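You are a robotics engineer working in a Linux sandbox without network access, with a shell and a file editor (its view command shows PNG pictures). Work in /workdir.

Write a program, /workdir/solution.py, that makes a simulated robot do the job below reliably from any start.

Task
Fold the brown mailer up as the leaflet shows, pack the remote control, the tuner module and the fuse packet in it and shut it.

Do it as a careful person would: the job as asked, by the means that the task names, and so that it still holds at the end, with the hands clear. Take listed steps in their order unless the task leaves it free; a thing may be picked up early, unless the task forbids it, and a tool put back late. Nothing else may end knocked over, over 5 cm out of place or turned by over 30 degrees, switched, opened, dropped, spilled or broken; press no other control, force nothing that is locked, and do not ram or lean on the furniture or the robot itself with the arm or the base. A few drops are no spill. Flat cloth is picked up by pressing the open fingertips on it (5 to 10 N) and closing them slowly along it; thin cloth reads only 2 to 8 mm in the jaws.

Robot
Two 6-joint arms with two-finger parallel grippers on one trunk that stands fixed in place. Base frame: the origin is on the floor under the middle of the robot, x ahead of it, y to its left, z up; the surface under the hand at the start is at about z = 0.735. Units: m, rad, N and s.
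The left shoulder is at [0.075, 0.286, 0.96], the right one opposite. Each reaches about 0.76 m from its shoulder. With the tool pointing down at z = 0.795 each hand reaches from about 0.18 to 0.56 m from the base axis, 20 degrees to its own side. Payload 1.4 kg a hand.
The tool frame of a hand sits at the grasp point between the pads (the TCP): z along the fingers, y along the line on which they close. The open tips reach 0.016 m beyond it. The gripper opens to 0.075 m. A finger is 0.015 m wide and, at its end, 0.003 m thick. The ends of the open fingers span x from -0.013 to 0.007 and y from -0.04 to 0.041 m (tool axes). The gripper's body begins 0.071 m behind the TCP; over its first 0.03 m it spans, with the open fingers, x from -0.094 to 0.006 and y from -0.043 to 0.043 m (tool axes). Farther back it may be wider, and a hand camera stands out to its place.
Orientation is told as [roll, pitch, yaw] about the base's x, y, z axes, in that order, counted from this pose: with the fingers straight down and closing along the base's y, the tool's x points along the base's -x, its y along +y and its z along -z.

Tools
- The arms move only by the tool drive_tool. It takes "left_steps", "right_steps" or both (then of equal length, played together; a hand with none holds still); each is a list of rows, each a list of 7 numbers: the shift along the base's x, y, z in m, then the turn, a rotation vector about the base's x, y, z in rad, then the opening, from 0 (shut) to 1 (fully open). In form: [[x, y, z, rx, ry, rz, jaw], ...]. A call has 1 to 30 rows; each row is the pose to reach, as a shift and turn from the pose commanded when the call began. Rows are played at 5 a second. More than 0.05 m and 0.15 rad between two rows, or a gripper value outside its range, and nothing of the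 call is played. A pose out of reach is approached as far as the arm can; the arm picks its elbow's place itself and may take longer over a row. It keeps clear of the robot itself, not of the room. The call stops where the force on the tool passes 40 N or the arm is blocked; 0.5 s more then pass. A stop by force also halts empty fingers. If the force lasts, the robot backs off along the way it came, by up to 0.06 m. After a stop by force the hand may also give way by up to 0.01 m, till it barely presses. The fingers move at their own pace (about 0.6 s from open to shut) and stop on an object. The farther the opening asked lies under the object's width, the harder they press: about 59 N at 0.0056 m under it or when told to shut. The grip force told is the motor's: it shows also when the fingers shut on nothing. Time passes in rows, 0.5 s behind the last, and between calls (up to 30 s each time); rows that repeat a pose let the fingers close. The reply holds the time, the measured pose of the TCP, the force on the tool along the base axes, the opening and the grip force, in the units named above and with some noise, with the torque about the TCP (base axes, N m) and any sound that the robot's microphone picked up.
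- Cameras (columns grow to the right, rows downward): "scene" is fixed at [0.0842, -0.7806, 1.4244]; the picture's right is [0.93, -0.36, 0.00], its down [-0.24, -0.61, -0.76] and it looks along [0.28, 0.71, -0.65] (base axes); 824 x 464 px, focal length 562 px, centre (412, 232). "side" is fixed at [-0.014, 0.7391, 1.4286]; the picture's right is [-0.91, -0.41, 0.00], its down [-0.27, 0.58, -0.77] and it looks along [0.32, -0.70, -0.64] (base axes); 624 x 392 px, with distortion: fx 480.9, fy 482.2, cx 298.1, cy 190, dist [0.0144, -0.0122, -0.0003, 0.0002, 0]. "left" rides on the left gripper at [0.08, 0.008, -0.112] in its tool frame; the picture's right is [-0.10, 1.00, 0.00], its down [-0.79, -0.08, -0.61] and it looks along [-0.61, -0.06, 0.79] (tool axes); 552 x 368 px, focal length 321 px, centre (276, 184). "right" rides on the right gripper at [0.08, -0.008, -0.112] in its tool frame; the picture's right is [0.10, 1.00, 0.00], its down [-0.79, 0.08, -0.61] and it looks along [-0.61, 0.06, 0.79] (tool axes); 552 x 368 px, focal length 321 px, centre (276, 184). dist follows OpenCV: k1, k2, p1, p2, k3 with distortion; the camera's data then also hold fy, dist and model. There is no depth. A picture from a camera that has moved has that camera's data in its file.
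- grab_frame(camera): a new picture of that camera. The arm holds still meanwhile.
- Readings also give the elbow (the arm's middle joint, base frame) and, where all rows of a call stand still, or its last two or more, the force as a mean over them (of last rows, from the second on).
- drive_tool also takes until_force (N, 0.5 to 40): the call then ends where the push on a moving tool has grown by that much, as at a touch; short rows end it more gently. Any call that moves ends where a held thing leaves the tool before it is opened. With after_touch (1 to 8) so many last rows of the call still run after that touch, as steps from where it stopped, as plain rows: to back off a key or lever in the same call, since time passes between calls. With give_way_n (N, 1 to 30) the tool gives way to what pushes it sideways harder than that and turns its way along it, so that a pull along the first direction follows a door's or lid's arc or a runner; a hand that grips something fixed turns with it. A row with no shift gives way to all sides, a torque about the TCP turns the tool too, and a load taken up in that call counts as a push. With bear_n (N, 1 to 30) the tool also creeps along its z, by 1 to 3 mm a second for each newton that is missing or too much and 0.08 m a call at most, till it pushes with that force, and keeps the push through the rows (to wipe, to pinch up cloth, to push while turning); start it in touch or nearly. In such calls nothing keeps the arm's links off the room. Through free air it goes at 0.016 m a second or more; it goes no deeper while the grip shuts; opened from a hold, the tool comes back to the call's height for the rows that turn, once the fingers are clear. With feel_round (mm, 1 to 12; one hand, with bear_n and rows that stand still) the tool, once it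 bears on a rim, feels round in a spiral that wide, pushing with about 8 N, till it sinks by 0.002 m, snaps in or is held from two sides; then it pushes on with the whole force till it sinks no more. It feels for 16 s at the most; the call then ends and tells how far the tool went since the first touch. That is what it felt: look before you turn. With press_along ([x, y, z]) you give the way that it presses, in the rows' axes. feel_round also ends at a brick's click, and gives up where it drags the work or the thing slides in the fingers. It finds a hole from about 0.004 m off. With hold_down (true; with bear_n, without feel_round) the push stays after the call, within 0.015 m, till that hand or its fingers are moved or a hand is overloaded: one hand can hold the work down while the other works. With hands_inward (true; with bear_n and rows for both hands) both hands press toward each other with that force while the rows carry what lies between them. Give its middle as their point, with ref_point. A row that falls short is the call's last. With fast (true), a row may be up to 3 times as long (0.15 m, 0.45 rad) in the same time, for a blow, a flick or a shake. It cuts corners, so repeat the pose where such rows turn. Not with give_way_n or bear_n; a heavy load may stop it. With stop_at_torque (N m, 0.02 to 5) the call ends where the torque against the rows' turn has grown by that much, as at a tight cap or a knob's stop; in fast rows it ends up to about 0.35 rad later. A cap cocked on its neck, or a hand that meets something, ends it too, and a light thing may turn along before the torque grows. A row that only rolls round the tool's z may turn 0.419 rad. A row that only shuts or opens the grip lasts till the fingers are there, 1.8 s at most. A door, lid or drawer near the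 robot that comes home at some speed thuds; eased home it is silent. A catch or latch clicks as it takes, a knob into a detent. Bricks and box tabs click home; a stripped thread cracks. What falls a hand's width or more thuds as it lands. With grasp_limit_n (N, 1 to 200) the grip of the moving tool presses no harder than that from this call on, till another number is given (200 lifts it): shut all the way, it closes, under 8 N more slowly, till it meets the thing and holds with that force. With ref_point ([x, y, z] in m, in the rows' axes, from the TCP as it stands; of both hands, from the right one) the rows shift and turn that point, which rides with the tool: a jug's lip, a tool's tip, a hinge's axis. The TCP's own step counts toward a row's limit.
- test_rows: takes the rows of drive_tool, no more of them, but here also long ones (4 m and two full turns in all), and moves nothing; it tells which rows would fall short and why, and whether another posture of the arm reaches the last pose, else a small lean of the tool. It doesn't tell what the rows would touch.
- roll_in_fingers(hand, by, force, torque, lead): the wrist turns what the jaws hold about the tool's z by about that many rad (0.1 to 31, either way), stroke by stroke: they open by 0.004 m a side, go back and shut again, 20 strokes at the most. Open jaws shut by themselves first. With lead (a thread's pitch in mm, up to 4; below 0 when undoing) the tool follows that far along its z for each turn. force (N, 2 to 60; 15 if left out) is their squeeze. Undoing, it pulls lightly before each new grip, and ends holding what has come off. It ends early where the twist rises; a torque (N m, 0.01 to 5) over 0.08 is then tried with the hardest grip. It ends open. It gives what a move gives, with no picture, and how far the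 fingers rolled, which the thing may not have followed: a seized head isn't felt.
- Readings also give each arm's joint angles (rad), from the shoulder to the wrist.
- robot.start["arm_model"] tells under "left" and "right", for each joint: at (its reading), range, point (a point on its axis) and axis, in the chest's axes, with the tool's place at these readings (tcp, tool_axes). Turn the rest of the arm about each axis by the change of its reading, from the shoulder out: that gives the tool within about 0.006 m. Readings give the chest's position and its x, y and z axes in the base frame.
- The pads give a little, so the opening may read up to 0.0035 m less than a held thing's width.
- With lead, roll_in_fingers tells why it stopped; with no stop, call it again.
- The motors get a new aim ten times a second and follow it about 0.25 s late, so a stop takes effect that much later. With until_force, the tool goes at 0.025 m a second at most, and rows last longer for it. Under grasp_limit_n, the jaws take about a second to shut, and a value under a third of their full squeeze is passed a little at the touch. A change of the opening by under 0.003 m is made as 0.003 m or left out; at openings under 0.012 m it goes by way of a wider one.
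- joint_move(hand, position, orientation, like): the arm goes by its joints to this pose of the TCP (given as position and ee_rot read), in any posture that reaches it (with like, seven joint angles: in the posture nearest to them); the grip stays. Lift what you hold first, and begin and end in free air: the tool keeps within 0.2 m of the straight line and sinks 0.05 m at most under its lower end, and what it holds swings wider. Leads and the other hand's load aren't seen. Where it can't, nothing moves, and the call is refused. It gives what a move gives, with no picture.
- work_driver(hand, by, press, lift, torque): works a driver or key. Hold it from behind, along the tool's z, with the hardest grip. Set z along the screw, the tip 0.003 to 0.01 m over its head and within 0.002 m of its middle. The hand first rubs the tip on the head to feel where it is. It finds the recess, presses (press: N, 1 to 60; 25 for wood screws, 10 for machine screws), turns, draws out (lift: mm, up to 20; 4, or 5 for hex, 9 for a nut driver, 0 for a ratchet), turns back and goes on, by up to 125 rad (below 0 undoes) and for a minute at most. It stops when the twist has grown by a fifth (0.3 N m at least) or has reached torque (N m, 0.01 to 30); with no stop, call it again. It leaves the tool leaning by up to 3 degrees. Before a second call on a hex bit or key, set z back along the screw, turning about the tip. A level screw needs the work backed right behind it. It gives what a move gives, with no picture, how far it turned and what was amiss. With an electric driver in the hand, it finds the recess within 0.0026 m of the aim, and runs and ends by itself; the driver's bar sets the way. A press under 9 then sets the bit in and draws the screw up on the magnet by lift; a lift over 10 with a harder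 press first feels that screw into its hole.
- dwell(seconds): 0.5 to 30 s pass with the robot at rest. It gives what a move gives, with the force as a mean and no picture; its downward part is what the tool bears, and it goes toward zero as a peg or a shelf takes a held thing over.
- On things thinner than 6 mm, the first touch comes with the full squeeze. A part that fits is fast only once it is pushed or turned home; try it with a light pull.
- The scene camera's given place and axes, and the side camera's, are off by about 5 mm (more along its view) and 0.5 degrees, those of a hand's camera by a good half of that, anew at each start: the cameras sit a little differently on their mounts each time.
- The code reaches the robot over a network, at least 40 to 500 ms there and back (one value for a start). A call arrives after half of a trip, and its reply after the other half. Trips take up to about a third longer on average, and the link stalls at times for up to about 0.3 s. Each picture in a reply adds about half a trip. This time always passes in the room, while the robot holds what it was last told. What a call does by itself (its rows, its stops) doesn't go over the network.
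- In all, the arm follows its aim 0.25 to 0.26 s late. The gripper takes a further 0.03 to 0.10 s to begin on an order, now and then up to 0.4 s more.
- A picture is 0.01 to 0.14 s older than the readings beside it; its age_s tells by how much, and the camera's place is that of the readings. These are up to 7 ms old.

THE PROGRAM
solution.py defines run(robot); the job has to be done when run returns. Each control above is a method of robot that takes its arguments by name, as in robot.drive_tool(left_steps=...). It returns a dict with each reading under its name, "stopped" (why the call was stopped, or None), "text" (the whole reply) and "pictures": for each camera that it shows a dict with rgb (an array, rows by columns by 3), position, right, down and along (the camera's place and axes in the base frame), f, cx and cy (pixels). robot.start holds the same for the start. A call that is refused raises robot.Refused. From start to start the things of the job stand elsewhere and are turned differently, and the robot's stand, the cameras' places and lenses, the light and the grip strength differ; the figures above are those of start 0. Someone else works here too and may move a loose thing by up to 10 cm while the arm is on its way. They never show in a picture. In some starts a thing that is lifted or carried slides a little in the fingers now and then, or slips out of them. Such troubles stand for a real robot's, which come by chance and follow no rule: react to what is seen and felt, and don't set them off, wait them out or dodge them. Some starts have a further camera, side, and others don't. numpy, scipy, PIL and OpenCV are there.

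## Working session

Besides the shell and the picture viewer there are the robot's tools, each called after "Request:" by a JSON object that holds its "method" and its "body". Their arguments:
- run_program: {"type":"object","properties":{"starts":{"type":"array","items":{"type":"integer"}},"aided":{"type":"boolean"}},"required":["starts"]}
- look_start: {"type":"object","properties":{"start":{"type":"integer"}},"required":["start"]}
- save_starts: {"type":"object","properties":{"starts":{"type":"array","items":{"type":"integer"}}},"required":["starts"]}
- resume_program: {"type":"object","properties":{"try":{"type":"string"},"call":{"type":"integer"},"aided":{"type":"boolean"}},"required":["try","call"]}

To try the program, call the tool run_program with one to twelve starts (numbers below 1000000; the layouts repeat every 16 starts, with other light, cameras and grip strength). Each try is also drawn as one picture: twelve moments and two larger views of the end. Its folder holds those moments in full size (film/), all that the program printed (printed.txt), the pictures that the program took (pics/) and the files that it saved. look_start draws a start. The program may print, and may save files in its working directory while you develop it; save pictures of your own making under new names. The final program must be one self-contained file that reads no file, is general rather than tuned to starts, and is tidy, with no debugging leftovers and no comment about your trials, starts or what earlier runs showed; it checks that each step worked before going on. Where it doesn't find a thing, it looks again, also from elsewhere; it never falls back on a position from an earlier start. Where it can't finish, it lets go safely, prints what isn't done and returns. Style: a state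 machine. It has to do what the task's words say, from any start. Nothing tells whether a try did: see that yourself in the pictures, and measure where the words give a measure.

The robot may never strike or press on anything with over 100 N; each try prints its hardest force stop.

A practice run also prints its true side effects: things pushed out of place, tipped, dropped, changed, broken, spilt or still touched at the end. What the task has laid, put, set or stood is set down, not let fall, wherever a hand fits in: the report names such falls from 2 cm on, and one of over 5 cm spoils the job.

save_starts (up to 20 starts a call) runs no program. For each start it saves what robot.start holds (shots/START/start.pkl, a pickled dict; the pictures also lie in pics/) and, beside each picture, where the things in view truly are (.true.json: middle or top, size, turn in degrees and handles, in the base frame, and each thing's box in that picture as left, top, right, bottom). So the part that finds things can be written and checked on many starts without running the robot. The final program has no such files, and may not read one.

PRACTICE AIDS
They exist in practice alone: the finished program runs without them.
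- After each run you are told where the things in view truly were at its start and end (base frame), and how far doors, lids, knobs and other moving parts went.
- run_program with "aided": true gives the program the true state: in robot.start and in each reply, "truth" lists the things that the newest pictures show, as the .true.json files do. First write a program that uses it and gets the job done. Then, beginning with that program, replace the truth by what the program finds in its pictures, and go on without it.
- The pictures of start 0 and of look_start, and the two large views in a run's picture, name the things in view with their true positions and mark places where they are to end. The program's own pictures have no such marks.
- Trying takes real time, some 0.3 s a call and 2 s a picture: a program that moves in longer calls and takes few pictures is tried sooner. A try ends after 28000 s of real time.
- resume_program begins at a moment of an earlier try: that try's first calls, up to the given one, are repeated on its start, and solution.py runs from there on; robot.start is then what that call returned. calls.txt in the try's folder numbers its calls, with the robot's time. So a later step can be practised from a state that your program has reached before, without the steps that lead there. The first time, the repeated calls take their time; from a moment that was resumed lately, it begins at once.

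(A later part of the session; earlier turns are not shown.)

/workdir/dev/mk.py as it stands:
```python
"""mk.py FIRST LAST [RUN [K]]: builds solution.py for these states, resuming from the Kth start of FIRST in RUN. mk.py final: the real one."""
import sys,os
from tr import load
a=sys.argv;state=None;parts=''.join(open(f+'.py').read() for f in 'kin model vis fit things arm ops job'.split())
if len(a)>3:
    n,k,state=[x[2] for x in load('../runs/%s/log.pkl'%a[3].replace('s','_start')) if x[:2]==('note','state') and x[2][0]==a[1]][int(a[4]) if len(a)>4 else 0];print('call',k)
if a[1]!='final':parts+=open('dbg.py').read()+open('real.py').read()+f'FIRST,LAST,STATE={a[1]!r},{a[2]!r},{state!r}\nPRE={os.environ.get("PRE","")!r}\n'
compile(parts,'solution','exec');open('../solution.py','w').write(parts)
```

```bash
cd /workdir/dev; python3 mk.py final; awk 'length>120' ../solution.py; wc ../solution.py; cat ops.py
```

```text
 1757 11540 89535 ../solution.py


# ---------------------------------------------------------------- the hands' work
X, Y, Z = np.eye(3)
OTHER = {"left": "right", "right": "left"}
LID = ("lid", "flap", "left wing", "right wing")
PRESS_X = 0.41
LID_X = 0.4
HAND_PARTS = 1e-3 * np.array([(92, 0, -143), (-85, 30, -100), (-85, -30, -100), (0, 45, -80), (0, -45, -80)])
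LOOKOUTS = ((None, None), ((-0.05, 0.39, 0.205), 0.075), ((-0.12, 0.33, 0.205), 0), ((0.04, 0.32, 0.19), 0.075),
            ((-0.04, 0.52, 0.19), 0.075), ((-0.12, 0.33, 0.205), 0.075), ((0.03, 0.42, 0.19), 0))
PALM_EDGE = np.array([0.007, 0, -0.079])


def across(out=0.0, pitch=0.0):
    """Left tool axes, closing along y, camera toward the robot; the hand leans outward and toward the robot."""
    return rx(-np.radians(out)) @ ry(-np.radians(pitch)) @ DOWN


def along(out=0.0, pitch=0.0):
    """Left tool axes, closing along x, camera outward; the hand leans outward and toward the robot."""
    return ry(-np.radians(pitch)) @ rx(-np.radians(out)) @ rz(-np.pi / 2) @ DOWN


def at(x, y, z):
    return np.array([x, y, z]) / 1000


def sole(R):
    """How far the lowest corner of the shut fingertips lies under their middle."""
    return -min((R @ at(x, y, 1))[2] for x in (-6, 7) for y in (-3, 3)) * Z


def landing(p, force):
    """Waypoints that set the fingertips down gently at p and then press."""
    return [Way(p + 0.016 * Z), Way(p + 0.006 * Z, speed=0.05), Way(p, speed=0.016), Way(force=-3 * Z, rows=2),
            Way(force=-force * Z, rows=1 + force // 12)]


class Work:
    """What all the handwork shares. Lengths given to at() are in mm; angles of creases and leans are in degrees."""

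    def __init__(self, rig):
        self.rig, self.go = rig, rig.go
        self.angles = dict.fromkeys(NAMES[1:], 0.0)
        self.fast, self.carried = set(), set()
        self.held = None

    def figures(self):
        x, y, yaw = self.rig.pose
        return np.array([1000 * x, 1000 * y, np.degrees(yaw), *self.angles.values()])

    def see(self, bent=(), spread=10, hands=()):
        """Measures the mailer's place and creases; those in bent are expected at new angles."""
        self.angles.update(bent)
        for moved, others, least in ((5, 3, 0.55), (36, 3, 0.52), (12, 15, 0.48)):
            loose = [0.3 if name in self.fast else 2 if "top" in name else max(spread * (name in bent), others)
                     for name in self.angles]
            fit = Fit(self.rig.views(hands), self.figures(), np.array([moved, moved, moved / 3, *loose]))
            if fit.quality > least:
                x, y, yaw = fit.figures[:3]
                self.rig.pose = np.array([x / 1000, y / 1000, np.radians(yaw)])
                self.angles = dict(zip(self.angles, fit.figures[3:]))
                return
            parked = [hand for hand in HANDS if self.rig.arms[hand].parked]
            if parked:
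                self.park(parked, 0, at(moved, 10, 25))
        raise Trouble("the mailer is not to be made out")

    def bend(self, hand):
        """How far an inner wall is bent against its outer wall."""
        return self.angles[hand + " top"] + self.angles[hand + " inner"]

    def check_card(self, hands):
        if not all(0.001 < self.rig.arms[hand].gap_read < 0.008 for hand in listed(hands)):
            raise Trouble("the jaws have missed the card")

    def park(self, hands, rise=60, aside=0.0):
        """Draws the hands back to where their cameras overlook the mailer."""
        rig, ways = self.rig, {}
        if "back" in self.fast:
            rest = Way(at(-55, 235, 185) + aside, rz(0.25) @ along(38, 6), 0.075, speed=0.25, swing=True)
        else:
            rest = Way(at(-60, 205, 185) + aside, rz(0.42) @ along(22), 0.075, speed=0.25, swing=True)
        for hand in listed(hands):
            p, R = rig.at(hand, True)
            up = unit(Z - R[:, 2]) * rise / 1000 * (not rig.arms[hand].parked)
            share = next((s for s in (1, 0.6, 0.3) if rig.reaches(hand, Way(p + s * up, R), margin=-0.05)), 0)
            ways[hand] = [Way(rows=2), Way(p + share * up), rest]
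        rig.move(ways)
        for hand in ways:
            arm = rig.arms[hand]
            if arm.unsure or np.abs(arm.q - arm.command).max() > 0.065:
                rig.resync(hand)
            arm.parked = True

    def let_go(self, hands, gap=0.03):
        self.go(hands, Way(gap=gap, rows=2))
        self.park(hands)


class Folding(Work):
    """The handwork that turns the flat blank into a tray."""

    def slide(self, shift):
        """Pushes the flat blank along x by the edges of both side flaps."""
        way, R = np.sign(shift) * X, along(8, -14 * np.sign(shift))
        start = at(0, 205, 0) - 0.064 * way + sole(R)
        end = start + (0.0095 + abs(shift)) * way
        self.go(HANDS, Way(start + 0.04 * Z, R, 0, speed=0.25, swing=True), *landing(start, 2.5),
                Way(force=2.5 * (way - Z)), Way(end, force=2.5 * (way - Z), speed=0.05),
                Way(force=2.5 * (way - Z), rows=2), Way(end - 0.01 * way + 0.004 * Z), Way(end - 0.01 * way + 0.04 * Z))
        self.rig.pose = self.rig.pose + shift * X
        self.park(HANDS)
        self.see()

    def hold(self, hand, x, y, out=33, force=22):
        """Presses the mailer on the board with both fingertips."""
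        R = along(out)
        p = at(x, y, 3) + sole(R)
        self.go(hand, Way(p + 0.07 * Z, R, 0.07, speed=0.25, swing=True), *landing(p, force))

    def pry(self, hand, hinge, inward, length, R, push=6.0, start=0.0, top=55, moment=0.04):
        """Lifts a flat panel by pushing on its edge, so that it keeps a slope that a finger gets under."""
        start, top = np.radians([start, top])
        depth = np.clip(length * np.sin(start), 0, 0.022)

        def edge(angle):
            return hinge + length * (Z * np.sin(angle) - inward * np.cos(angle)) - 0.002 * inward - depth * Z + sole(R)

        def load(angle):
            lift, c, s = moment / length * min(1, (angle - start) / (0.25 + start)), np.cos(angle), np.sin(angle)
            return inward * (push * c + lift * s) + Z * (lift * c - push * s)

        first = edge(start) - 0.01 * inward
        over = first + 0.016 * inward + 0.055 * Z
        self.go(hand, Way(over, R, 0, speed=0.25, swing=True), *landing(first, 3),
                Way(edge(start), force=3.5 * inward - 3 * Z, speed=0.04),
                Way(force=5 * inward - 2 * Z, rows=2), Way(force=push * inward - 2 * Z, rows=push // 4),
                Way(force=load(start)),
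                *[Way(edge(a), force=load(a), speed=0.05) for a in np.linspace(start, top, 6)[1:]],
                Way(edge(top) - 0.02 * inward), Way(first + 0.026 * Z), Way(over))
        self.park(hand, 25)

    def back_ear(self, hand):
        """Pries a back ear up and lays it flat on its wall, so that it stays nearly square to it."""
        name = hand + " back ear"
        pitch = next((p for p in range(0, 40, 5) if self.rig.reaches(hand, Way(at(105, 110, 0), across(-18, p)))), 40)
        for push in (6, 6, 8, 7):
            if self.angles[name] > 17:
                break
            self.pry(hand, at(86, 95, 0), -Y, 0.051, across(-18, pitch), push, max(self.angles[name], 0), 64)
            self.see({name: 18})
        R, start = across(38, pitch), self.angles[name]
        if start < 12:
            raise Trouble("a back ear does not come off the board")

        def under(angle, push=0.0, off=0.0):
            if angle < 50:
                p = on("left back ear", at(86, 146, 0), {"left back ear": angle}) + 0.009 * R[:, 2] + 0.002 * R[:, 1]
            else:
                p = on("left back ear", at(86, 135, -3), {"left back ear": angle})
            normal = rx(np.radians(max(angle, 45))) @ Z
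            return Way(p - off * normal, R, force=push * normal, speed=0.05 if angle < 70 else 0.09)

        first = under(start).p
        self.go(hand, Way(first + at(0, 26, 35), R, 0, speed=0.25, swing=True), Way(first + at(0, 18, 0), speed=0.06),
                under(start), *[under(a, 2) for a in np.linspace(start + 8, 75, 4)],
                *[under(a, 1) for a in (100, 125, 150, 172)], Way(force=-3 * Z, rows=5),
                *[under(a, 0, 0.003) for a in (150, 120, 90, 65)], Way(at(80, 150, 80)))
        self.park(hand, 0)
        self.see({name: 88}, 25)

    def pry_side(self, hand):
        """Bends an inner wall up far enough for the jaws to take it."""
        for push in (6, 7, 8, 6):
            if self.bend(hand) > 22:
                return
            self.pry(hand, at(0, 174, 0), -Y, 0.07, across(-18), push, max(self.bend(hand), 0), 76, 0.07)
            self.see({hand + " top": 4, hand + " inner": 20})

    def front_wall(self, hand):
        """Pries the stiff front wall off the board, pushing nearly in line with the hand that holds the mailer."""
        for pitch, push in ((-8, 12), (-13, 13), (-5, 14), (-17, 12), (-10, 16), (-13, 10), (-8, 14)):
            angle = self.angles["front"]
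            if angle > 21:
                return
            if angle < 2.2:
                self.pry(hand, at(-56.5, 24, 0), X, 0.0705, along(21, pitch), push, 0, 35, 0.22)
            else:
                self.pry(hand, at(-56.5, 24, 0), X, 0.0705, along(21, -5), 7, angle, 64, 0.22)
            self.see({"front": angle + 8})
        raise Trouble("the front wall does not come off the board")

    def overfold_front(self, hand):
        """Pushes the front wall well past upright, so that it springs back only a little short of it."""
        start = self.angles["front"]

        def push(angle, R, share=1.0):
            turn = ry(np.radians(angle))
            if angle < 90:
                p, force = on("front", at(-127, 60, 1.5), {"front": angle}) - at(3, 0, 22), (3, 0, 3.1)
            else:
                p, force = on("front", at(-108, 60, -3), {"front": angle}), (1, 0, 5)
            return Way(p + sole(R), R, force=turn @ force * share, speed=0.08)

        R = along(16, -4)
        first = push(start, R).p
        self.go(hand, Way(first + at(-10, 0, 25), R, 0, speed=0.25, swing=True), Way(first - 0.008 * X, speed=0.06),
                Way(first, force=3 * X, speed=0.04, rows=2),
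                *[push(a, R) for a in np.linspace(start, 88, 6)[1:]],
                *[push(a, along(25, 5)) for a in (105, 122, 138)],
                Way(force=6 * (X - Z), rows=15), *[push(a, along(25, 5), 0) for a in (125, 100)],
                Way(at(-85, 60, 60)))
        for aside in (25, 75):
            self.park(hand, 60, at(aside, 0, 0))
            self.see({"front": 76}, 16)
            if self.angles["front"] > 63:
                return

    def pinch_front(self, hand):
        """Holds the front wall upright and the mailer down."""
        def grip(wall, rise=0.0, **more):
            return Way(on("front", at(-90, 42, 1.5), {"front": wall}) + rise * Z, along(35, 90 - wall), **more)

        wall = max(self.angles["front"], 66)
        self.go(hand, grip(wall - 8, 0.06, gap=0.05, speed=0.25, swing=True), grip(wall), Way(gap=0, rows=4),
                grip(86, rows=2), Way(force=-14 * Z, rows=2))
        self.check_card(hand)

    def front_ear(self, hand):
        """Leads a front ear round with one finger, then pinches it flat on its wall so that it stays square to it."""
        def pin(angle, gap, pitch, push=3.0):
            R, turn = along(30, pitch), rz(-np.radians(angle))
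            p = at(-56.5, 95, 18 + angle / 15) + turn @ at(-2 - 5 * np.sin(np.radians(angle)), 32, 0)
            return Way(p - R[:, 1] * gap / 2000, R, gap / 1000, push * turn[:, 0], speed=0.06, rows=2)

        start = min(self.angles[hand + " front ear"], 50)
        first = pin(start, 36, 16, 0).p + rz(-np.radians(start)) @ at(-18, 6, 0)
        lean = next((a for a in range(16, 0, -2) if self.rig.reaches(hand, Way(first, along(30, a)), margin=0)), 0)
        self.go(hand, Way(first + at(0, -4, 35), along(26, lean - 4), 0.036, speed=0.25, swing=True),
                Way(first, along(30, lean), speed=0.08), pin(start, 36, lean, 0),
                *[pin(a, 36 + a / 5, lean * (1 - a / 96)) for a in np.linspace(start, 100, 5)[1:]],
                pin(118, 56, 0), pin(134, 52, 0), pin(148, 38, 0, 2), pin(162, 22, 0, 1), pin(174, 8, 0, 0),
                Way(rows=4), pin(140, 44, 0, 0), pin(105, 56, 0, 0), Way(at(-52, 115, 26)))
        self.park(hand)
        self.see({hand + " front ear": 90}, 30)

    def spread_ears(self, hand):
        """Pushes ears that lean into the tray back out to the side wall's crease."""
        ears = (hand + " front ear", hand + " back ear")
        for y in (83, 90, 97, None):
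            if max(self.angles[ear] for ear in ears) < 100:
                return
            if y is None:
                raise Trouble("an ear keeps leaning into the tray")
            self.go(hand, Way(at(-8, 150, 120), along(27, 12), 0.03, speed=0.25, swing=True), Way(at(-5, 70, 90)),
                    Way(at(-1, 48, 42)), Way(at(-1, y, 42), force=Y, speed=0.05), Way(force=Y, rows=2),
                    Way(at(-1, 62, 42)), Way(at(-5, 80, 100)))
            self.park(hand, 0)
            self.see(dict.fromkeys(ears, 84), 15)

    def ear_grip(self, wall, slant, back=0.0, out=20, **more):
        """Waypoint of a hand on a back ear, with the fingers at a slant to the back wall's normal."""
        R = ry(-np.radians(wall)) @ across(out, -slant)
        p = on("left back ear", at(94, 117, 1.5), {"back": wall, "left back ear": 90 - out})
        return Way(p - back * R[:, 2], R, **more)

    def raise_back(self):
        """Raises the back wall by its ears stroke by stroke, and ends pressing the ears down on the base."""
        grip, rig = self.ear_grip, self.rig

        def widest(wall, back=0.0):
            return next((s for s in range(42, -30, -2)
                         if all(rig.reaches(hand, grip(wall, s), grip(wall, s, back, 12)) for hand in HANDS)), -30)

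        def stroke(start, top, slant, out=20):
            return [grip(a, slant, 0, np.interp(a, (56, 76), (20, out)), force=-np.interp(a, (65, 87), (2, 5)) * Z,
                         torque=-0.15 * Y, rows=2) for a in np.linspace(start, top, 6)[1:]]

        wall, y = self.angles["back"], rig.pose[1]
        goal = np.array([PRESS_X, y - np.clip(y, -0.04, 0.04) * (wall < 15), 0])
        slant = widest(wall, 0.04)
        self.go(HANDS, grip(wall, slant - 8, 0.055, 12, gap=0.04, speed=0.25, swing=True), grip(wall, slant, 0.02, 12),
                grip(wall, slant, speed=0.06), Way(gap=0, rows=4))
        for _ in range(3):
            self.check_card(HANDS)
            if slant >= 40 and abs(rig.pose[0] - PRESS_X) < 0.012:
                break
            top = min(slant + 54, 80)
            rest = 0.55 * top
            self.go(HANDS, *stroke(wall, top, slant), *[grip(a, slant) for a in np.linspace(top, rest, 3)[1:]])
            if rig.pose is not goal:
                lifted = Way(grip(rest, slant).p + 0.006 * Z, speed=0.06)
< truncated lines 296-389 >
...he tray by its side walls to where both hands reach its lid."""
        def grip(z, gap, **more):
            return Way(at(0, 94.5, z), across(4, 30), gap, **more)

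        self.go(HANDS, grip(110, 0.045, speed=0.25, swing=True), grip(48, 0.045), Way(gap=0.0085), Way(rows=3),
                grip(52, None))
        self.rig.pose = np.array([LID_X, np.clip(self.rig.pose[1], -0.02, 0.02), 0.0])
        self.go(HANDS, grip(52, None, speed=0.06), grip(47, None), Way(gap=0.04, rows=3), grip(100, None))
        self.park(HANDS)
        self.see()


class Packing(Work):
    """The handwork that brings the things into the tray."""

    def locate(self, views, name, centre, reach, floor=BOARD_Z, **limits):
        """Where a thing lies on a floor of this height and its yaw, or None."""
        top, shape = floor + THINGS[name][2], Shape(self.figures())
        for view in views:
            shape.cover(view, top)
        found = find_thing(views, name, np.append(centre[:2], top), np.broadcast_to(reach, 2), **limits)
        return found and (np.append(found[0][:2], floor + 0.002), found[1])

    def in_tray(self, name, level):
        return self.locate(self.rig.views(), name, self.rig.pose, (0.04, 0.07), BOARD_Z + CARD + LAYER * level)

    def search(self, name):
        """Yields likely places of a thing on the board, as the hands' cameras see it from one lookout after another."""
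        barred = [(self.rig.pose, 0.085)]
        for i, (lookout, gap) in enumerate(LOOKOUTS):
            if lookout is not None:
                self.go(HANDS, Way(lookout, along(-12, 14), gap, speed=0.25, swing=True))
            found = self.locate(self.rig.views(HANDS), name, self.rig.board.mean(0), (0.245, 0.56),
                                least=0.34 - 0.025 * i, barred=barred)
            if found:
                yield found
                barred.append((found[0], 0.03))

    def choose_grasp(self, hand, spot, yaw):
        """The most upright grasp across a lying thing and the axes with which it goes into the tray, or None."""
        rig = self.rig
        origin, B = place(rig.pose)
        outward = unit([spot[0] - 0.06, spot[1] - 0.3 * SIDE[hand], 0])
        options = [(abs(lean - 5) + 2.5 * abs(tilt) - 4 * np.cos(yaw + turn) - 5000 * spare, lean, tilt, turn, spare)
                   for lean in range(-25, 46, 5) for tilt in range(-30, 31, 5) for turn in (0, np.pi)
                   for spare in (0.02, 0.004)]
        for _, lean, tilt, turn, spare in sorted(options):
            R = rz(yaw + turn) @ across(tilt, lean)
            parts, beyond = spot + HAND_PARTS @ R.T, spot + spare * outward
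            near = np.abs((parts - origin) @ B)
            if (parts[:, 0].min() > 0.17 + spare and not np.any((near[:, 0] < 0.095) & (near[:, 1] < 0.185))
                    and all(rig.arms[hand].solve(p, R, 0.1) is not None for p in (spot, beyond, beyond + 0.05 * Z))
                    and rig.reaches(hand, Way(at(-6, 0, 100), along(lean, 12)), margin=0)):
                return (*rig.own(hand, spot, R), along(lean, 12))
        return None

    def look_closely(self, hand, name, found):
        """Checks the place of a thing from just above it; gives the place as it is seen there, or None."""
        rig, length = self.rig, THINGS[name][1]
        for _ in range(3):
            spot, grasp = found[0], self.choose_grasp(hand, *found)
            if not grasp:
                return None
            p, R, _ = grasp
            above, aside = p - 0.07 * R[:, 2] + 0.005 * Z, unit(R[:, 0] * (1, 1, 0))
            ways = [Way(above + shift * aside, R, 0.075, speed=0.25, swing=True)
                    for shift in (length / 2 - 0.04, 0, -0.02)]
            self.go(hand, next((way for way in ways if rig.reaches(hand, way)), ways[1]))
            found = self.locate([rig.look(hand)], name, spot, 0.11) or self.locate(rig.views([hand]), name, spot, 0.13)
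            if not found or np.linalg.norm(found[0] - spot) < 0.016:
                break
        return found

    def pick(self, name):
        """Takes a thing up from the board. Gives the hand and its axes for the tray, or None if it is not there."""
        for found in self.search(name):
            hand = "left" if found[0][1] > self.rig.pose[1] else "right"
            self.park(OTHER[hand], 0)
            self.go(hand, Way(at(-30, 290, 150), speed=0.25))
            found = self.look_closely(hand, name, found)
            grasp = found and self.choose_grasp(hand, *found)
            if grasp:
                (p, R, over_tray), width = grasp, THINGS[name][0]
                p = p + sole(R) + abs(R[2, 1]) * width / 2 * Z
                self.go(hand, Way(p + 0.04 * Z, R, swing=True), Way(p + 0.015 * Z), Way(p, speed=0.04),
                        Way(gap=width - 0.007, rows=3), Way(rows=2), Way(p + 0.02 * Z, speed=0.06))
                self.held = (hand, name, Way(p, R))
                self.check_held()
                return hand, over_tray
            self.park(hand, 40)
        return None

    def feels(self, hand, name):
        return abs(self.rig.arms[hand].gap_read - THINGS[name][0]) < 0.0045

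    def check_held(self):
        hand, name, _ = self.held
        if not self.feels(hand, name):
            raise Trouble(f"the {name} is not squarely in the jaws")

    def carry_in(self, hand, R):
        """Brings the held thing over the tray."""
        self.go(hand, Way(self.rig.at(hand, True)[0] + 0.025 * Z), Way(at(-30, 280, 110), R, speed=0.15, swing=True))
        self.check_held()
        self.carried.add(self.held[1])
        self.go(hand, Way(at(-6, 0, 100), speed=0.15))
        self.check_held()

    def lay(self, hand, name, level, R):
        """Sets the held thing down in the middle of the tray; tells whether the jaws still felt it there."""
        rest = at(8, 0, 9 + 16 * level) + sole(R)
        self.go(hand, Way(rest + 0.012 * Z), Way(rest, speed=0.025), Way(rows=2))
        felt, self.held = self.feels(hand, name), None
        self.go(hand, Way(gap=THINGS[name][0] + 0.009), Way(rows=2), Way(at(-6, 0, 100)),
                Way(at(-30, 150, 120), speed=0.25))
        self.park(hand, 0)
        self.see()
        return felt

    def straighten(self, name, level):
        """Moves a thing to the middle of the tray if it is seen to lie in the way of the lid's wings or flap."""
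        width, length, _ = THINGS[name]
        for _ in range(3):
            found = self.in_tray(name, level)
            if not found:
                return
            p, R = self.rig.own("left", found[0], rz(found[1] % np.pi - np.pi / 2))
            if np.all((np.abs(p) + np.abs(R) @ [width / 2, length / 2, 0])[:2] < (0.042, 0.081)):
                return
            p, R = p + sole(along(5, 12)) + 0.004 * Z, R @ along(5, 12)
            self.go("left", Way(at(-30, 150, 120), R, width + 0.022, speed=0.25, swing=True), Way(at(-6, 0, 100)),
                    Way(p + 0.025 * Z), Way(p, speed=0.04), Way(gap=width - 0.007, rows=3), Way(rows=2),
                    Way(p + 0.008 * Z), Way(at(8, 0, 20 + 16 * level), along(5, 12), speed=0.04))
            self.lay("left", name, level, along(5, 12))


class Closing(Work):
    """The handwork on the lid."""

    def edge_grip(self, panel, point, slant, angles, back=0.0, **more):
        """Waypoint of a hand whose jaws take the lid's flap or wing between them, from above and outside."""
        angles = {"back": 90, **angles}
        slant = np.radians(slant)
        R = folded(angles)[panel][0] @ rz(slant) @ tool(-X, Y)
        return Way(on(panel, point, angles) - back * R[:, 2], R, **more)

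    def crease_wings(self):
        """Turns each wing in while the other hand holds the lid by the other wing."""
        def grip(wing, back=0.0, **more):
            return self.edge_grip("left wing", at(184, 122, 1.5), 70, {"left wing": wing}, back, **more)

        self.go(HANDS, grip(0, 0.06, gap=0.06, speed=0.25, swing=True), grip(0), Way(gap=0, rows=4), Way(force=-3 * Z))
        self.check_card(HANDS)
        for hand in HANDS:
            self.go(hand, *[grip(a, force=-3 * Z, torque=0.14 * Z) for a in np.linspace(0, 110, 9)[1:]],
                    Way(force=-3 * Z, torque=0.14 * Z, rows=2), *[grip(a, force=-3 * Z) for a in (95, 80, 65, 52)])
        self.go(HANDS, Way(gap=0.024, rows=2), grip(52, 0.05))
        self.park(HANDS, 0)
        self.see({"left wing": 51, "right wing": 51}, 21)

    def flap_grip(self, flap, lid=0.0, back=0.0, **more):
        """Waypoint of a hand on the tuck flap, turned with it as far as the wrist goes."""
        spot, turn = at(286, 35, 1.5), np.clip(flap + lid, 0, 74 - 0.75 * max(lid, 0))
        R = self.edge_grip("flap", spot, 50, {"flap": turn}).R
        return Way(on("flap", spot, {"back": 90, "lid": lid, "flap": flap}) - back * R[:, 2], R, **more)

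    def take_flap(self, hand):
        """Takes the tuck flap in the jaws and draws the lid upright; gives the flap's angle."""
        grip, flap, lid = self.flap_grip, self.angles["flap"], self.angles["lid"]
        self.go(hand, Way(at(-10, 200, 250), speed=0.25),
                grip(flap, lid, 0.065, gap=0.075 if lid > 12 else 0.06, speed=0.25, swing=True), grip(flap, lid),
                Way(gap=0, rows=4), grip(flap, lid / 2, speed=0.08), grip(flap, speed=0.08))
        self.check_card(hand)
        return flap

    def flatten_wing(self, hand):
        """Pinches a wing flat on the lid, so that it stays square to it; the other hand holds the box by its flap."""
        def pin(wing, off=0.0):
            tip = on("left wing", at(180, 130, -off), {"back": 90, "left wing": wing})
            gap, R = min(0.07, 0.062 - tip[0] + 0.016 * (wing < 110)), along(np.interp(wing, (60, 150), (58, 72)))
            return Way(tip + X * gap / 2, R, gap, speed=0.08)

        holder, start = OTHER[hand], min(self.angles[hand + " wing"], 50)
        flap = self.take_flap(holder)
        self.go(holder, Way(force=-4.5 * Z, rows=2))
        self.go(hand, Way(at(38, 170, 145), along(55), 0.03, speed=0.2, swing=True), pin(start, 14),
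                *[pin(a) for a in (*np.linspace(start, 105, 5), 120, 135, 150, 165)], Way(rows=15))
        self.go(hand, *[pin(a, 4) for a in (140, 115, 90)], Way(at(30, 150, 145)))
        self.go(holder, Way(rows=2), Way(gap=0.05, rows=2), self.flap_grip(flap, 0, 0.065, swing=True))
        self.park(HANDS, 0)
        self.see({hand + " wing": 91}, 17)

    def crease_flap(self, hand, force):
        """Turns the flap over in the jaws as far as the wrist goes, then pushes it on with the upper finger."""
        def push(flap, gap, share=1.0, rows=2):
            R, load = grip(72).R, share * force * (np.interp(flap, (74, 100), (0.08, 0.3)) * X - Z)
            upper = R[:, 1] * np.sign(R[2, 1]) * (gap - 3) / 2000
            return Way(grip(flap).p - upper, R, gap / 1000, load, speed=0.06, rows=rows)

        grip, turning = self.flap_grip, np.linspace(self.take_flap(hand), 74, 8)
        self.go(hand, *[grip(a, force=(0.5, 0, -4.5), torque=-0.16 * Y) for a in turning])
        self.go(hand, push(74, 14), push(85, 24), push(98, 32), push(110, 36), push(110, 36, rows=3))
        self.go(hand, push(90, 32, 0.4), push(74, 30, 0), grip(58), grip(58, 0, 0.06),
                Way(at(-40, 190, 230), speed=0.25))
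        self.park(hand, 0)
        self.see({"lid": 0, "flap": 55}, 23)

    def tuck(self, hand):
        """Takes the lid's end between the fingertips: one bends the flap in while the other leads the lid down."""
        def corner(lid, flap, pitch, force, spare=0.0, spot=283):
            angles, R = {"back": 90, "lid": lid, "flap": flap}, along(np.interp(flap, (60, 105), (44, 32)), pitch)
            tip, crease = on("flap", at(spot, 20, 0), angles), on("lid", at(237, 20, 0), angles)
            normal = folded(angles)["lid"][0][:, 2]
            gap = (tip - crease) @ normal / -(R[:, 1] @ normal) + spare
            backward = np.interp(flap, (55, 90), (0, 0.28)) * (pitch == 0)
            return Way(tip + R[:, 1] * gap / 2 + sole(along(32)), R, gap, force * (backward * X - Z), speed=0.06)

        def press(lid, force, off=0.0):
            R = along(32)
            p = on("lid", at(208, 20, -off), {"back": 90, "lid": lid})
            return Way(p - 0.03 * X + sole(R), R, 0.06, -force * Z, speed=0.06)

        lid, flap = self.angles["lid"], self.angles["flap"]
        first = corner(lid, flap, 0, 0, 0.016, 288)
        bending = [(lid + 2, a) for a in np.linspace(flap, 108, 6)[1:]]
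        self.go(hand, Way(first.p + at(0, 115, 14), first.R, first.gap, speed=0.25, swing=True),
                Way(first.p + at(4, 0, 12)), first,
                *[corner(b, a, 0, min(4.5, (a - flap) / 6), 0.014, 288) for b, a in bending],
                corner(lid + 4, 116, 0, 4.5, 0.006, 285), *[corner(lid + 7, 119, 0, 4.5)] * 2)
        self.see({"lid": lid + 10, "flap": 120}, 6)
        p, R = self.rig.at(hand)
        reach = p - R[:, 1] * self.rig.arms[hand].gap_read / 2 - sole(R) - on("lid", at(237, 20, 0), self.angles)
        bent = np.degrees(np.arctan2(-reach[0], reach[2])) - self.angles["lid"]
        if bent < 113 or np.hypot(reach[0], reach[2]) < 0.035:
            self.go(hand, *[corner(b, a, 0, 0, 0.02, 288) for b, a in bending[::-1]], Way(first.p + at(0, 115, 14)))
            self.angles.update({"lid": lid + 8, "flap": 58})
            raise Trouble("the flap did not bend far enough")
        self.go(hand, *[corner(a, 119, 0.6 * a, 3.5, -0.002) for a in np.linspace(lid + 18, 46, 4)],
                *[corner(a, 119, 0.6 * a, 2.5, -0.003) for a in (54, 60, 64)])
        self.go(hand, press(69, 3), press(80, 5), press(91, 8), Way(force=-10 * Z, rows=10),
                press(90, 0), press(90, 0, 50))
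        self.park(hand)
        self.see(dict.fromkeys(LID, 90), 36)

    def press_lid(self, hand):
        """Presses the front of a lid that is not quite home."""
        R = along(25, 3)
        p = at(-32, 10, 73) + sole(R)
        self.go(hand, Way(p + 0.07 * Z, R, 0, speed=0.25, swing=True), Way(p + 0.03 * Z),
                Way(p, force=-6 * Z, speed=0.05), Way(force=-18 * Z, rows=4), Way(force=-18 * Z, rows=5),
                Way(rows=2), Way(p + 0.04 * Z))
        self.park(hand)
        self.see()

    def reopen(self, hand, back):
        """Bends the lid back past upright by this angle, while the other hand presses a side wall down."""
        grip, p, away = self.flap_grip, at(-36, 91, 71), at(-36, 150, 100)
        self.go(OTHER[hand], Way(away, along(50), 0, speed=0.25, swing=True), *landing(p, 12))
        flap = max(self.take_flap(hand), 30)
        self.go(hand, *[grip(70, -share * back, speed=0.08) for share in (0.3, 0.6, 1)], Way(force=2 * X, rows=8),
                grip(flap, -0.3 * back), grip(flap), Way(gap=0.05, rows=2), grip(flap, 0, 0.065, swing=True))
        self.go(OTHER[hand], Way(rows=2), Way(away))
        self.park(HANDS, 0)
        self.see({"lid": 5, "flap": flap}, 20)
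```

```bash
cd /workdir/dev; cat model.py fit.py; cat neg.py dv.py ds.py
```

```text
# ---------------------------------------------------------------- the mailer's panels
def cut_blank():
    """Each panel of the flat blank: its parent, a point and the axis of its crease, and its outline."""
    def whole(half):
        return half + [(x, -y) for x, y in half[::-1]]

    panels = {
        "base": (None, (0, 0), (0, 1), whole([(-56.5, 98), (56.5, 98)])),
        "front": ("base", (-56.5, 0), (0, 1), whole([(-116, 4), (-121, 9.5), (-127, 11), (-127, 95), (-56.5, 95)])),
        "back": ("base", (56.5, 0), (0, -1), whole([(56.5, 95), (127, 95)])),
        "lid": ("back", (127, 0), (0, -1), whole([(127, 87), (237, 87)])),
        "flap": ("lid", (237, 0), (0, -1), whole([(237, 83), (283, 83), (295, 78), (301, 65)]))}
    for hand, s in SIDE.items():
        ear = [(59, 95), (59, 143), (62, 146), (109, 146), (124, 121), (124, 95)]
        for name, parent, outline in (
                ("front ear", "front", [(-x, y) for x, y in ear[::-1]]),
                ("back ear", "back", ear),
                ("wing", "lid", [(129, 87), (131.5, 102), (138, 115), (155, 135), (176, 149), (207, 149), (230, 87)]),
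                ("outer", "base", [(-57, 98), (-57, 169), (57, 169), (57, 98)]),
                ("top", hand + " outer", [(-52.7, 169), (-52.7, 176), (52.7, 176), (52.7, 169)]),
                ("inner", hand + " top", [(-52.7, 176), (-50, 245), (50, 245), (52.7, 176)])):
            corners = [(x, s * y) for x, y in outline]
            panels[f"{hand} {name}"] = (parent, (0, corners[0][1]), (s, 0), corners[::int(s)])
    return {name: (parent, np.array([*point, 1.5]) / 1000, np.array([*axis, 0.0]),
                   np.array([(x, y, 1.5) for x, y in outline]) / 1000)
            for name, (parent, point, axis, outline) in panels.items()}


PANELS = cut_blank()


def folded(angles):
    """Turn and shift of each panel for these angles of the creases (degrees)."""
    frames = {None: (np.eye(3), np.zeros(3))}
    for name, (parent, point, axis, _) in PANELS.items():
        R, t = frames[parent]
        turn = rexp(axis * np.radians(angles.get(name, 0.0)))
        frames[name] = (R @ turn, t + R @ (point - turn @ point))
    return frames


def on(panel, point, angles):
    """Where a point of the flat blank gets to with its panel."""
    R, t = folded(angles)[panel]
    return R @ point + t


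# ---------------------------------------------------------------- pictures of the mailer as it is folded
NAMES = list(PANELS)
FIGURES = ["x", "y", "yaw"] + NAMES[1:]
MAP_CORNER = np.array([-0.135, -0.255])


def map_blank():
    """The flat blank as a picture of panel numbers, one pixel to a millimetre; 255 where there is no card."""
    image = np.full((510, 445), 255, np.uint8)
    for i, name in enumerate(NAMES):
        cv2.fillPoly(image, [((PANELS[name][3][:, :2] - MAP_CORNER) * 1000).round().astype(np.int32)], i)
    return image


BLANK_MAP = map_blank()


def panel_at(points):
    cell = np.clip((points[..., :2] - MAP_CORNER) * 1000 + 0.5, 0, [444, 509]).astype(int)
    return BLANK_MAP[cell[..., 1], cell[..., 0]]


def panel_rims():
    """Points along the rim of each panel: the panel, the point, its outward normal and the panel next to it."""
    rows = []
    for i, name in enumerate(NAMES):
        outline = PANELS[name][3]
        for a, b in zip(outline, np.roll(outline, -1, 0)):
            n, normal = int(np.linalg.norm(b - a) / 0.005), np.cross(unit(b - a), [0, 0, 1])
            for p in np.linspace(a, b, 2 * n + 1)[1::2]:
                rows.append((i, p, -normal if panel_at(p + 0.002 * normal) == i else normal))
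    panel, points, normals = map(np.array, zip(*rows))
    return panel, points, normals, panel_at(points + 0.004 * normals)


def carriers(name):
    """The panels whose creases move this one."""
    return [name] + carriers(PANELS[name][0]) if name else []


EDGE_PANEL, EDGE, EDGE_NORMAL, EDGE_NEXT = panel_rims()
CARRIED = np.array([[hinge in carriers(name) for hinge in NAMES] for name in NAMES])


class Shape:
    """The mailer in the robot's frame, for values of its FIGURES (mm and degrees)."""

    def __init__(self, figures):
        origin, B = place([figures[0] / 1000, figures[1] / 1000, np.radians(figures[2])])
        frames = folded(dict(zip(FIGURES, figures)))
        self.R = B @ np.array([frames[name][0] for name in NAMES])
        self.t = np.array([frames[name][1] for name in NAMES]) @ B.T + origin
        self.outlines = [PANELS[name][3] @ R.T + t for name, R, t in zip(NAMES, self.R, self.t)]
        self.points, self.normals = self.carry(EDGE_PANEL, EDGE), self.R[EDGE_PANEL, :, 2]
        self.outward = self.carry(EDGE_PANEL, EDGE + EDGE_NORMAL) - self.points
        self.tangents = np.cross(self.normals, self.outward)
        beside = np.where(EDGE_NEXT == 255, EDGE_PANEL, EDGE_NEXT)
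        self.stands_out = ((EDGE_NEXT == 255) | ((self.R[beside, :, 2] * self.normals).sum(1) < 0.6)
                           | (np.linalg.norm(self.carry(beside, EDGE) - self.points, axis=1) > 0.03))

    def carry(self, panels, points):
        return np.einsum("nij,nj->ni", self.R[panels], points) + self.t[panels]

    def hidden(self, points, eye):
        """Which of the points have a panel between them and the eye."""
        eye = (eye - self.t)[:, None] @ self.R - [0, 0, CARD / 2]
        points = (points - self.t[:, None]) @ self.R - [0, 0, CARD / 2]
        panel, point = np.nonzero(points[..., 2] * np.sign(eye[..., 2]) < -0.0007)
        a, b = eye[panel, 0], points[panel, point]
        met = panel_at(a + (b - a) * a[:, 2:] / (a - b)[:, 2:]) == panel
        return np.bincount(point[met], minlength=points.shape[1]) > 0

    def cover(self, view, height):
        """Hides in a view what the panels cover of a level at this height."""
        for outline in self.outlines:
            if outline[:, 2].max() > height:
                view.hide(np.maximum(outline, [-np.inf, -np.inf, height]), 2)

    def rims(self, view, least_facing=0.0):
        """The rim points that a view shows: their numbers, places, pixels, outward normals and lengths in pixels."""
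        sight = view.C - self.points
        facing = (sight * self.normals).sum(1) / np.linalg.norm(sight, axis=1)
        points = self.points + self.normals * np.sign(facing)[:, None] * CARD / 2
        uv = view.project(points)
        index = np.nonzero(self.stands_out & (np.abs(facing) > least_facing) & (sight @ view.R[:, 2] < -0.06)
                           & (view.sample(view.free, uv[None])[0] > 0.99))[0]
        index = index[~self.hidden(points[index], view.C)]
        points, uv = points[index], uv[index]
        normals = (view.project(points + 0.005 * self.tangents[index]) - uv)[:, ::-1] * [1, -1]
        lengths = np.linalg.norm(normals, axis=1) + 1e-9
        return index, points, uv, normals * (-np.sign(facing[index]) / lengths)[:, None], np.minimum(lengths, 6)

    def levers(self, index, points, ways):
        """How far these rim points go along their ways when each figure grows by one."""
        hinges = self.carry(slice(None), np.array([PANELS[name][1] for name in NAMES]))
        axes = np.einsum("nij,nj->ni", self.R, [(0, 0, 1)] + [PANELS[name][2] for name in NAMES[1:]])
        turns = (np.cross(axes, points[:, None] - hinges) * ways[:, None]).sum(2) * CARRIED[EDGE_PANEL[index]]
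        return np.hstack([ways[:, :2] / 1000, np.radians(turns)])


class Evidence:
    """What a view tells about the mailer: where it shows card, and where edges of each direction."""

    def __init__(self, view):
        self.view, self.moved = view, np.zeros(6)
        self.card = np.clip((view.tint - view.grey - 0.12) / 0.2, 0, 1)
        board = np.zeros(self.card.shape, np.float32)
        corners = cv2.convexHull(np.clip(view.project(view.board), -5e3, 5e3).astype(np.int32))
        cv2.fillConvexPoly(board, corners, 1)
        lit = np.clip(view.smooth[..., 1] / 30 - 0.7, 0, 1)
        gain = (self.card * (0.1 + 0.9 * board) - 1.5 * (1 - self.card) * lit) * view.free
        self.gain = cv2.resize(gain, None, fx=0.25, fy=0.25, interpolation=cv2.INTER_AREA)
        soft = cv2.GaussianBlur(np.dstack([view.log[..., 1], 1.5 * view.tint]), (0, 0), 0.9)
        gx, gy = (cv2.Sobel(soft, -1, *d, scale=0.125)[::2, ::2] for d in ((1, 0), (0, 1)))
        slopes = np.array([np.hypot(*(gx * np.cos(a) + gy * np.sin(a)).transpose(2, 0, 1))
                           for a in np.arange(8, dtype=np.float32) * np.pi / 8])
        edges = np.clip((slopes - np.roll(slopes, 4, 0) - 0.012) / 0.035, 0, 1)
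        self.edges = np.array([cv2.GaussianBlur(cv2.dilate(e, np.ones((2, 2))), (0, 0), 0.8) for e in edges])

    def score(self, shape):
        cover = np.zeros(self.gain.shape, np.uint8)
        for outline in shape.outlines:
            corners = np.clip(self.view.project(outline), -5e3, 5e3) * 4 - 6
            cv2.fillPoly(cover, [corners.astype(np.int32)], 1, shift=4)
        _, _, uv, normals, lengths = shape.rims(self.view)
        direction = np.round(np.arctan2(normals[:, 1], normals[:, 0]) * 8 / np.pi).astype(int) % 8
        column, row = (uv / 2).astype(int).T
        return 1.2 * self.gain[cover > 0].sum() + lengths @ (self.edges[direction, row, column] - 0.35)

    def misses(self, shape, reach):
        """How far the picture's edges lie from the rims, with weights, and how figures and camera move the rims."""
        view = self.view
        index, points, uv, normals, lengths = shape.rims(view, 0.06)
        if len(index) < 3:
            return np.zeros(0), np.zeros(0), np.zeros(0), np.zeros((0, len(FIGURES) + 6))
        s = np.arange(-reach - 2, reach + 2.01, 0.25)
        line = uv[:, None] + normals[:, None] * s[:, None]
        beside = normals[:, None, ::-1] * [1, -1] * lengths[:, None, None] / 3
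        colour = sum(view.sample(view.log, line + k * beside) for k in (-1, 0, 1)) / 3
        slope = 4 * gaussian_filter1d(colour, 2.5, axis=1, order=1)
        slope = np.hypot(slope[..., 1], 1.5 * (slope[..., 0] - slope[..., 2]))
        free = cv2.erode((view.sample(view.free, line) > 0.99).astype(np.uint8), np.ones((1, 9), np.uint8))
        peak = (slope >= np.roll(slope, 1, 1)) & (slope >= np.roll(slope, -1, 1)) & (np.abs(s) <= reach)
        inside = view.sample(self.card, line - 2.5 * normals[:, None])
        edge = np.clip((slope - 0.02) / 0.05, 0, 1) * peak * free * inside
        k = (edge * np.exp(-0.7 * (np.cumsum(edge, 1) - edge) - (s / reach) ** 2)).argmax(1)
        ways = np.array([((view.project(points + 1e-5 * e) - uv) * normals).sum(1) * 1e5 for e in np.eye(3)]).T
        levers = np.hstack([shape.levers(index, points, ways), -ways, np.cross(ways, points - view.C)])
        return s[k], edge[np.arange(len(k)), k], lengths, levers


class Fit:
    """The figures of the mailer that fit some views best, given what is expected of each and how loosely."""

    def __init__(self, views, expected, spread):
        self.expected, self.spread, self.figures = expected, spread, expected.copy()
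        self.evidence = [Evidence(view) for view in views]
        loose = [i for i in range(3, len(FIGURES)) if spread[i] > 5]
        for i in [0, 1, 2] + loose + [0, 1, 2]:
            self.scan(i)
        self.refine((7, 5, 3))
        for i in loose:
            self.scan(i, 12)
        self.refine((4, 3, 2.5, 2.5))

    def score(self, figures):
        shape = Shape(figures)
        return (sum(evidence.score(shape) for evidence in self.evidence)
                - 8 * np.log1p(((figures - self.expected) / self.spread) ** 2).sum())

    def scan(self, i, loyalty=3):
        """Tries all likely values of one figure."""
        n = int(min(3 * self.spread[i], 150) / 3)
        values = self.figures[i] + 3 * np.arange(-n, n + 1)
        values = values[(i < 3) | (values == self.figures[i]) | ((values > -12) & (values < 150))]
        tries = np.tile(self.figures, (len(values), 1))
        tries[:, i] = values
        self.figures = tries[np.argmax([self.score(f) + loyalty * (f[i] == self.figures[i]) for f in tries])]

    def refine(self, reaches):
        """Draws the rims onto the edges nearby, letting each camera give a little."""
        n = len(FIGURES)
        for reach in reaches:
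            shape, parts = Shape(self.figures), []
            for j, evidence in enumerate(self.evidence):
                *part, levers = evidence.misses(shape, reach)
                J = np.zeros((len(levers), n + 6 * len(self.evidence)))
                J[:, :n], J[:, n + 6 * j:n + 6 * j + 6] = levers[:, :n], levers[:, n:]
                parts.append((*part, J))
            miss, found, lengths, J = map(np.concatenate, zip(*parts))
            off = np.concatenate([self.figures - self.expected] + [e.moved for e in self.evidence])
            prior = np.concatenate([self.spread] + [np.repeat(e.view.loose, 3) for e in self.evidence]) ** -2.0
            step, scale = np.zeros(len(off)), reach / 3
            for width in (3, 2, 1, 1):
                weight = found * lengths / (1 + ((miss - J @ step) / (width * scale)) ** 2) / (25 * scale ** 2)
                info = J.T @ (J * weight[:, None]) + np.diag(prior)
                step = np.linalg.solve(info, J.T @ (weight * miss) - prior * off)
            self.figures = self.figures + step[:n]
            for evidence, shift in zip(self.evidence, step[n:].reshape(-1, 6)):
                view, evidence.moved = evidence.view, evidence.moved + shift
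                view.C, view.R = view.C + shift[:3], rexp(shift[3:]) @ view.R
        met = lengths * (found > 0.2) * (np.abs(miss - J @ step) < 1.5)
        self.quality = met.sum() / (lengths.sum() + 50)
"""neg.py TAG SPREAD RUN...: fits the look before (neg) and after (pos) a step with the step's expectation."""
from dv import *
import glob,multiprocessing
cv2.setNumThreads(1)
tag,sp=sys.argv[1],float(sys.argv[2])
def one(n):
    D=DS(n);out=[]
    for i,l in enumerate(D):
        if l['tag']!=tag or (tag=='tuck' and l['expected'][FIGURES.index('lid')]!=90):continue
        K=[k for k in range(3,len(FIGURES)) if l['spread'][k]>5];s=l['spread'].copy()
        if sp:s[K]=sp
        b=D[i-1-(tag=='tuck')]
        if np.abs(b['true']-l['true'])[K].max()<float(os.environ.get('MIN',10)):continue
        for w,m in(('neg',b),('pos',l)):
            f=Fit(list(views(m).values()),l['expected'],s);e=(f.figures-m['true'])
            out.append((w,n,'q%.2f'%f.quality,['%s %.0f>%.0f'%(short(FIGURES[k]),m['true'][k],f.figures[k]) for k in K if abs(e[k])>8]))
    return out
names=sorted(os.path.basename(f)[:-4] for a in sys.argv[3:] for f in glob.glob(f'/tmp/d2/{a}*.pkl'))
with multiprocessing.Pool(2) as P:R=sum(P.map(one,names),[])
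for w in('neg','pos'):
    B=[r for r in R if r[0]==w and r[3]];print(tag,sp,w,len(B),'wrong of',len(R)//2,'; '.join(r[1][2:]+' '+r[2]+' '+','.join(r[3]) for r in B[:int(os.environ.get('N',5))]))
"""dv.py RUN:t ...: refits the look nearest to time t and draws it."""
import pickle,sys,os,time
for f in 'kin model vis fit things arm'.split():exec(compile(open(f'/workdir/dev/{f}.py').read(),f,'exec'))
exec(os.environ.get('VPRE',''))
_D={}
def short(k):return ''.join(w[0] for w in k.split()) if ' ' in k else k
def DS(n):
    if n not in _D:_D.clear();_D[n]=pickle.load(open(f'/tmp/d2/{n}.pkl','rb'))
    return _D[n]
def views(l):
    V={};o,B=place(next(iter(_D.values()))[0]['pose'])
    for c,C,R,grey in l['cams']:
        if c[:2] not in os.environ.get('CAMS','sc le ri si'):continue
        v=V[c]=View(l['pics'][c]);v.C,v.R,v.grey,v.board=C,R,grey,BOARD@B.T+o;v.loose=(.0015,.006) if c in HANDS else (.001,.001)
        for h,(q,hd,e,gap) in l['arms'].items():
            J,A,p,R=chain(h,q+e[:6]);v.hide_gripper(p+e[6:9],R,gap,6 if c==h else 3)
            if c!=h:v.hide_arm(J+e[6:9],A,p+e[6:9],R)
    return V
def draw(v,fig,size=(345,230),crop=True,label='',lines=True):
    S=Shape(fig);o=S.t[0];im=v.rgb[...,::-1].copy();im[...,0]=np.where(v.free>0,im[...,0],im[...,0]//2+60*lines);H,W=im.shape[:2];x0,y0,w=0,0,W
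    if crop:
        uv=v.project(o+np.array([[.03,0,.04]]))[0];w=v.f[0]*.5/np.linalg.norm(v.C-o);x0,y0=uv[0]-w/2,uv[1]-w/3
    k=size[0]/w;im=cv2.warpAffine(im,np.array([[k,0,-k*x0],[0,k,-k*y0]]),size,flags=cv2.INTER_CUBIC);im=np.clip(im*(215/np.percentile(im,97)),0,255).astype(np.uint8)
    for P in S.outlines:
        if lines and ((P-v.C)@v.R[:,2]).min()>.02:cv2.polylines(im,[((v.project(P)-[x0,y0])*k*16).astype(np.int32)],True,(0,255,0),1,cv2.LINE_AA,4)
    cv2.putText(im,label,(3,13),0,.45,(0,255,255),1);return im
def grid(ims,n,f='/workdir/v.png'):
    ims=ims+[ims[0]*0]*(-len(ims)%n);cv2.imwrite(f,np.vstack([np.hstack(ims[i:i+n]) for i in range(0,len(ims),n)]))
def look(a):
    n,t=a.split(':');return min(DS(n),key=lambda l:abs(l['t']-float(t)))
def errs(l,got):
    e=got-l['true'];e[[12,18]]+=e[[11,17]];e[[11,17]]=0
    return e*[k<3 or FIGURES[k] in l['fresh'] for k in range(19)]
def show(l,e,lim=7):return ['%s=%.0f%+.0f'%(short(FIGURES[k]),l['true'][k],e[k]) for k in range(19) if abs(e[k])>(5,5,2,lim)[min(k,3)]]
if __name__=='__main__':
    ims=[]
    for a in sys.argv[1:]:
        l=look(a);V=views(l);f=Fit(list(V.values()),l['expected'],l['spread']);print(a,l['tag'],'q%.2f'%f.quality,*show(l,errs(l,f.figures),4))
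        ims+=[draw(v,f.figures,(480,320),c not in HANDS,f'{a} {l["tag"]} {c}',not os.environ.get('RAW')) for c,v in V.items()]
    grid(ims,2)
"""ds.py RUNDIRS: builds /tmp/d2/RUN.pkl with every look of a run and the truth."""
from tr import *
import os
os.makedirs('/tmp/d2',exist_ok=True)
for d in sys.argv[1:]:
    out=[];P={};t=0
    for n,k,r in load(d+'/log.pkl'):
        if n=='grab_frame':P[k['camera']]=r['pictures'][k['camera']]
        elif n=='note' and k=='see':out.append(dict(r,t=t,pics={c[0]:P[c[0]] for c in r['cams']}))
        elif n!='note':t=r.get('t',t)
    pickle.dump(out,open('/tmp/d2/'+os.path.basename(d).replace('_start','s')+'.pkl','wb'))
```

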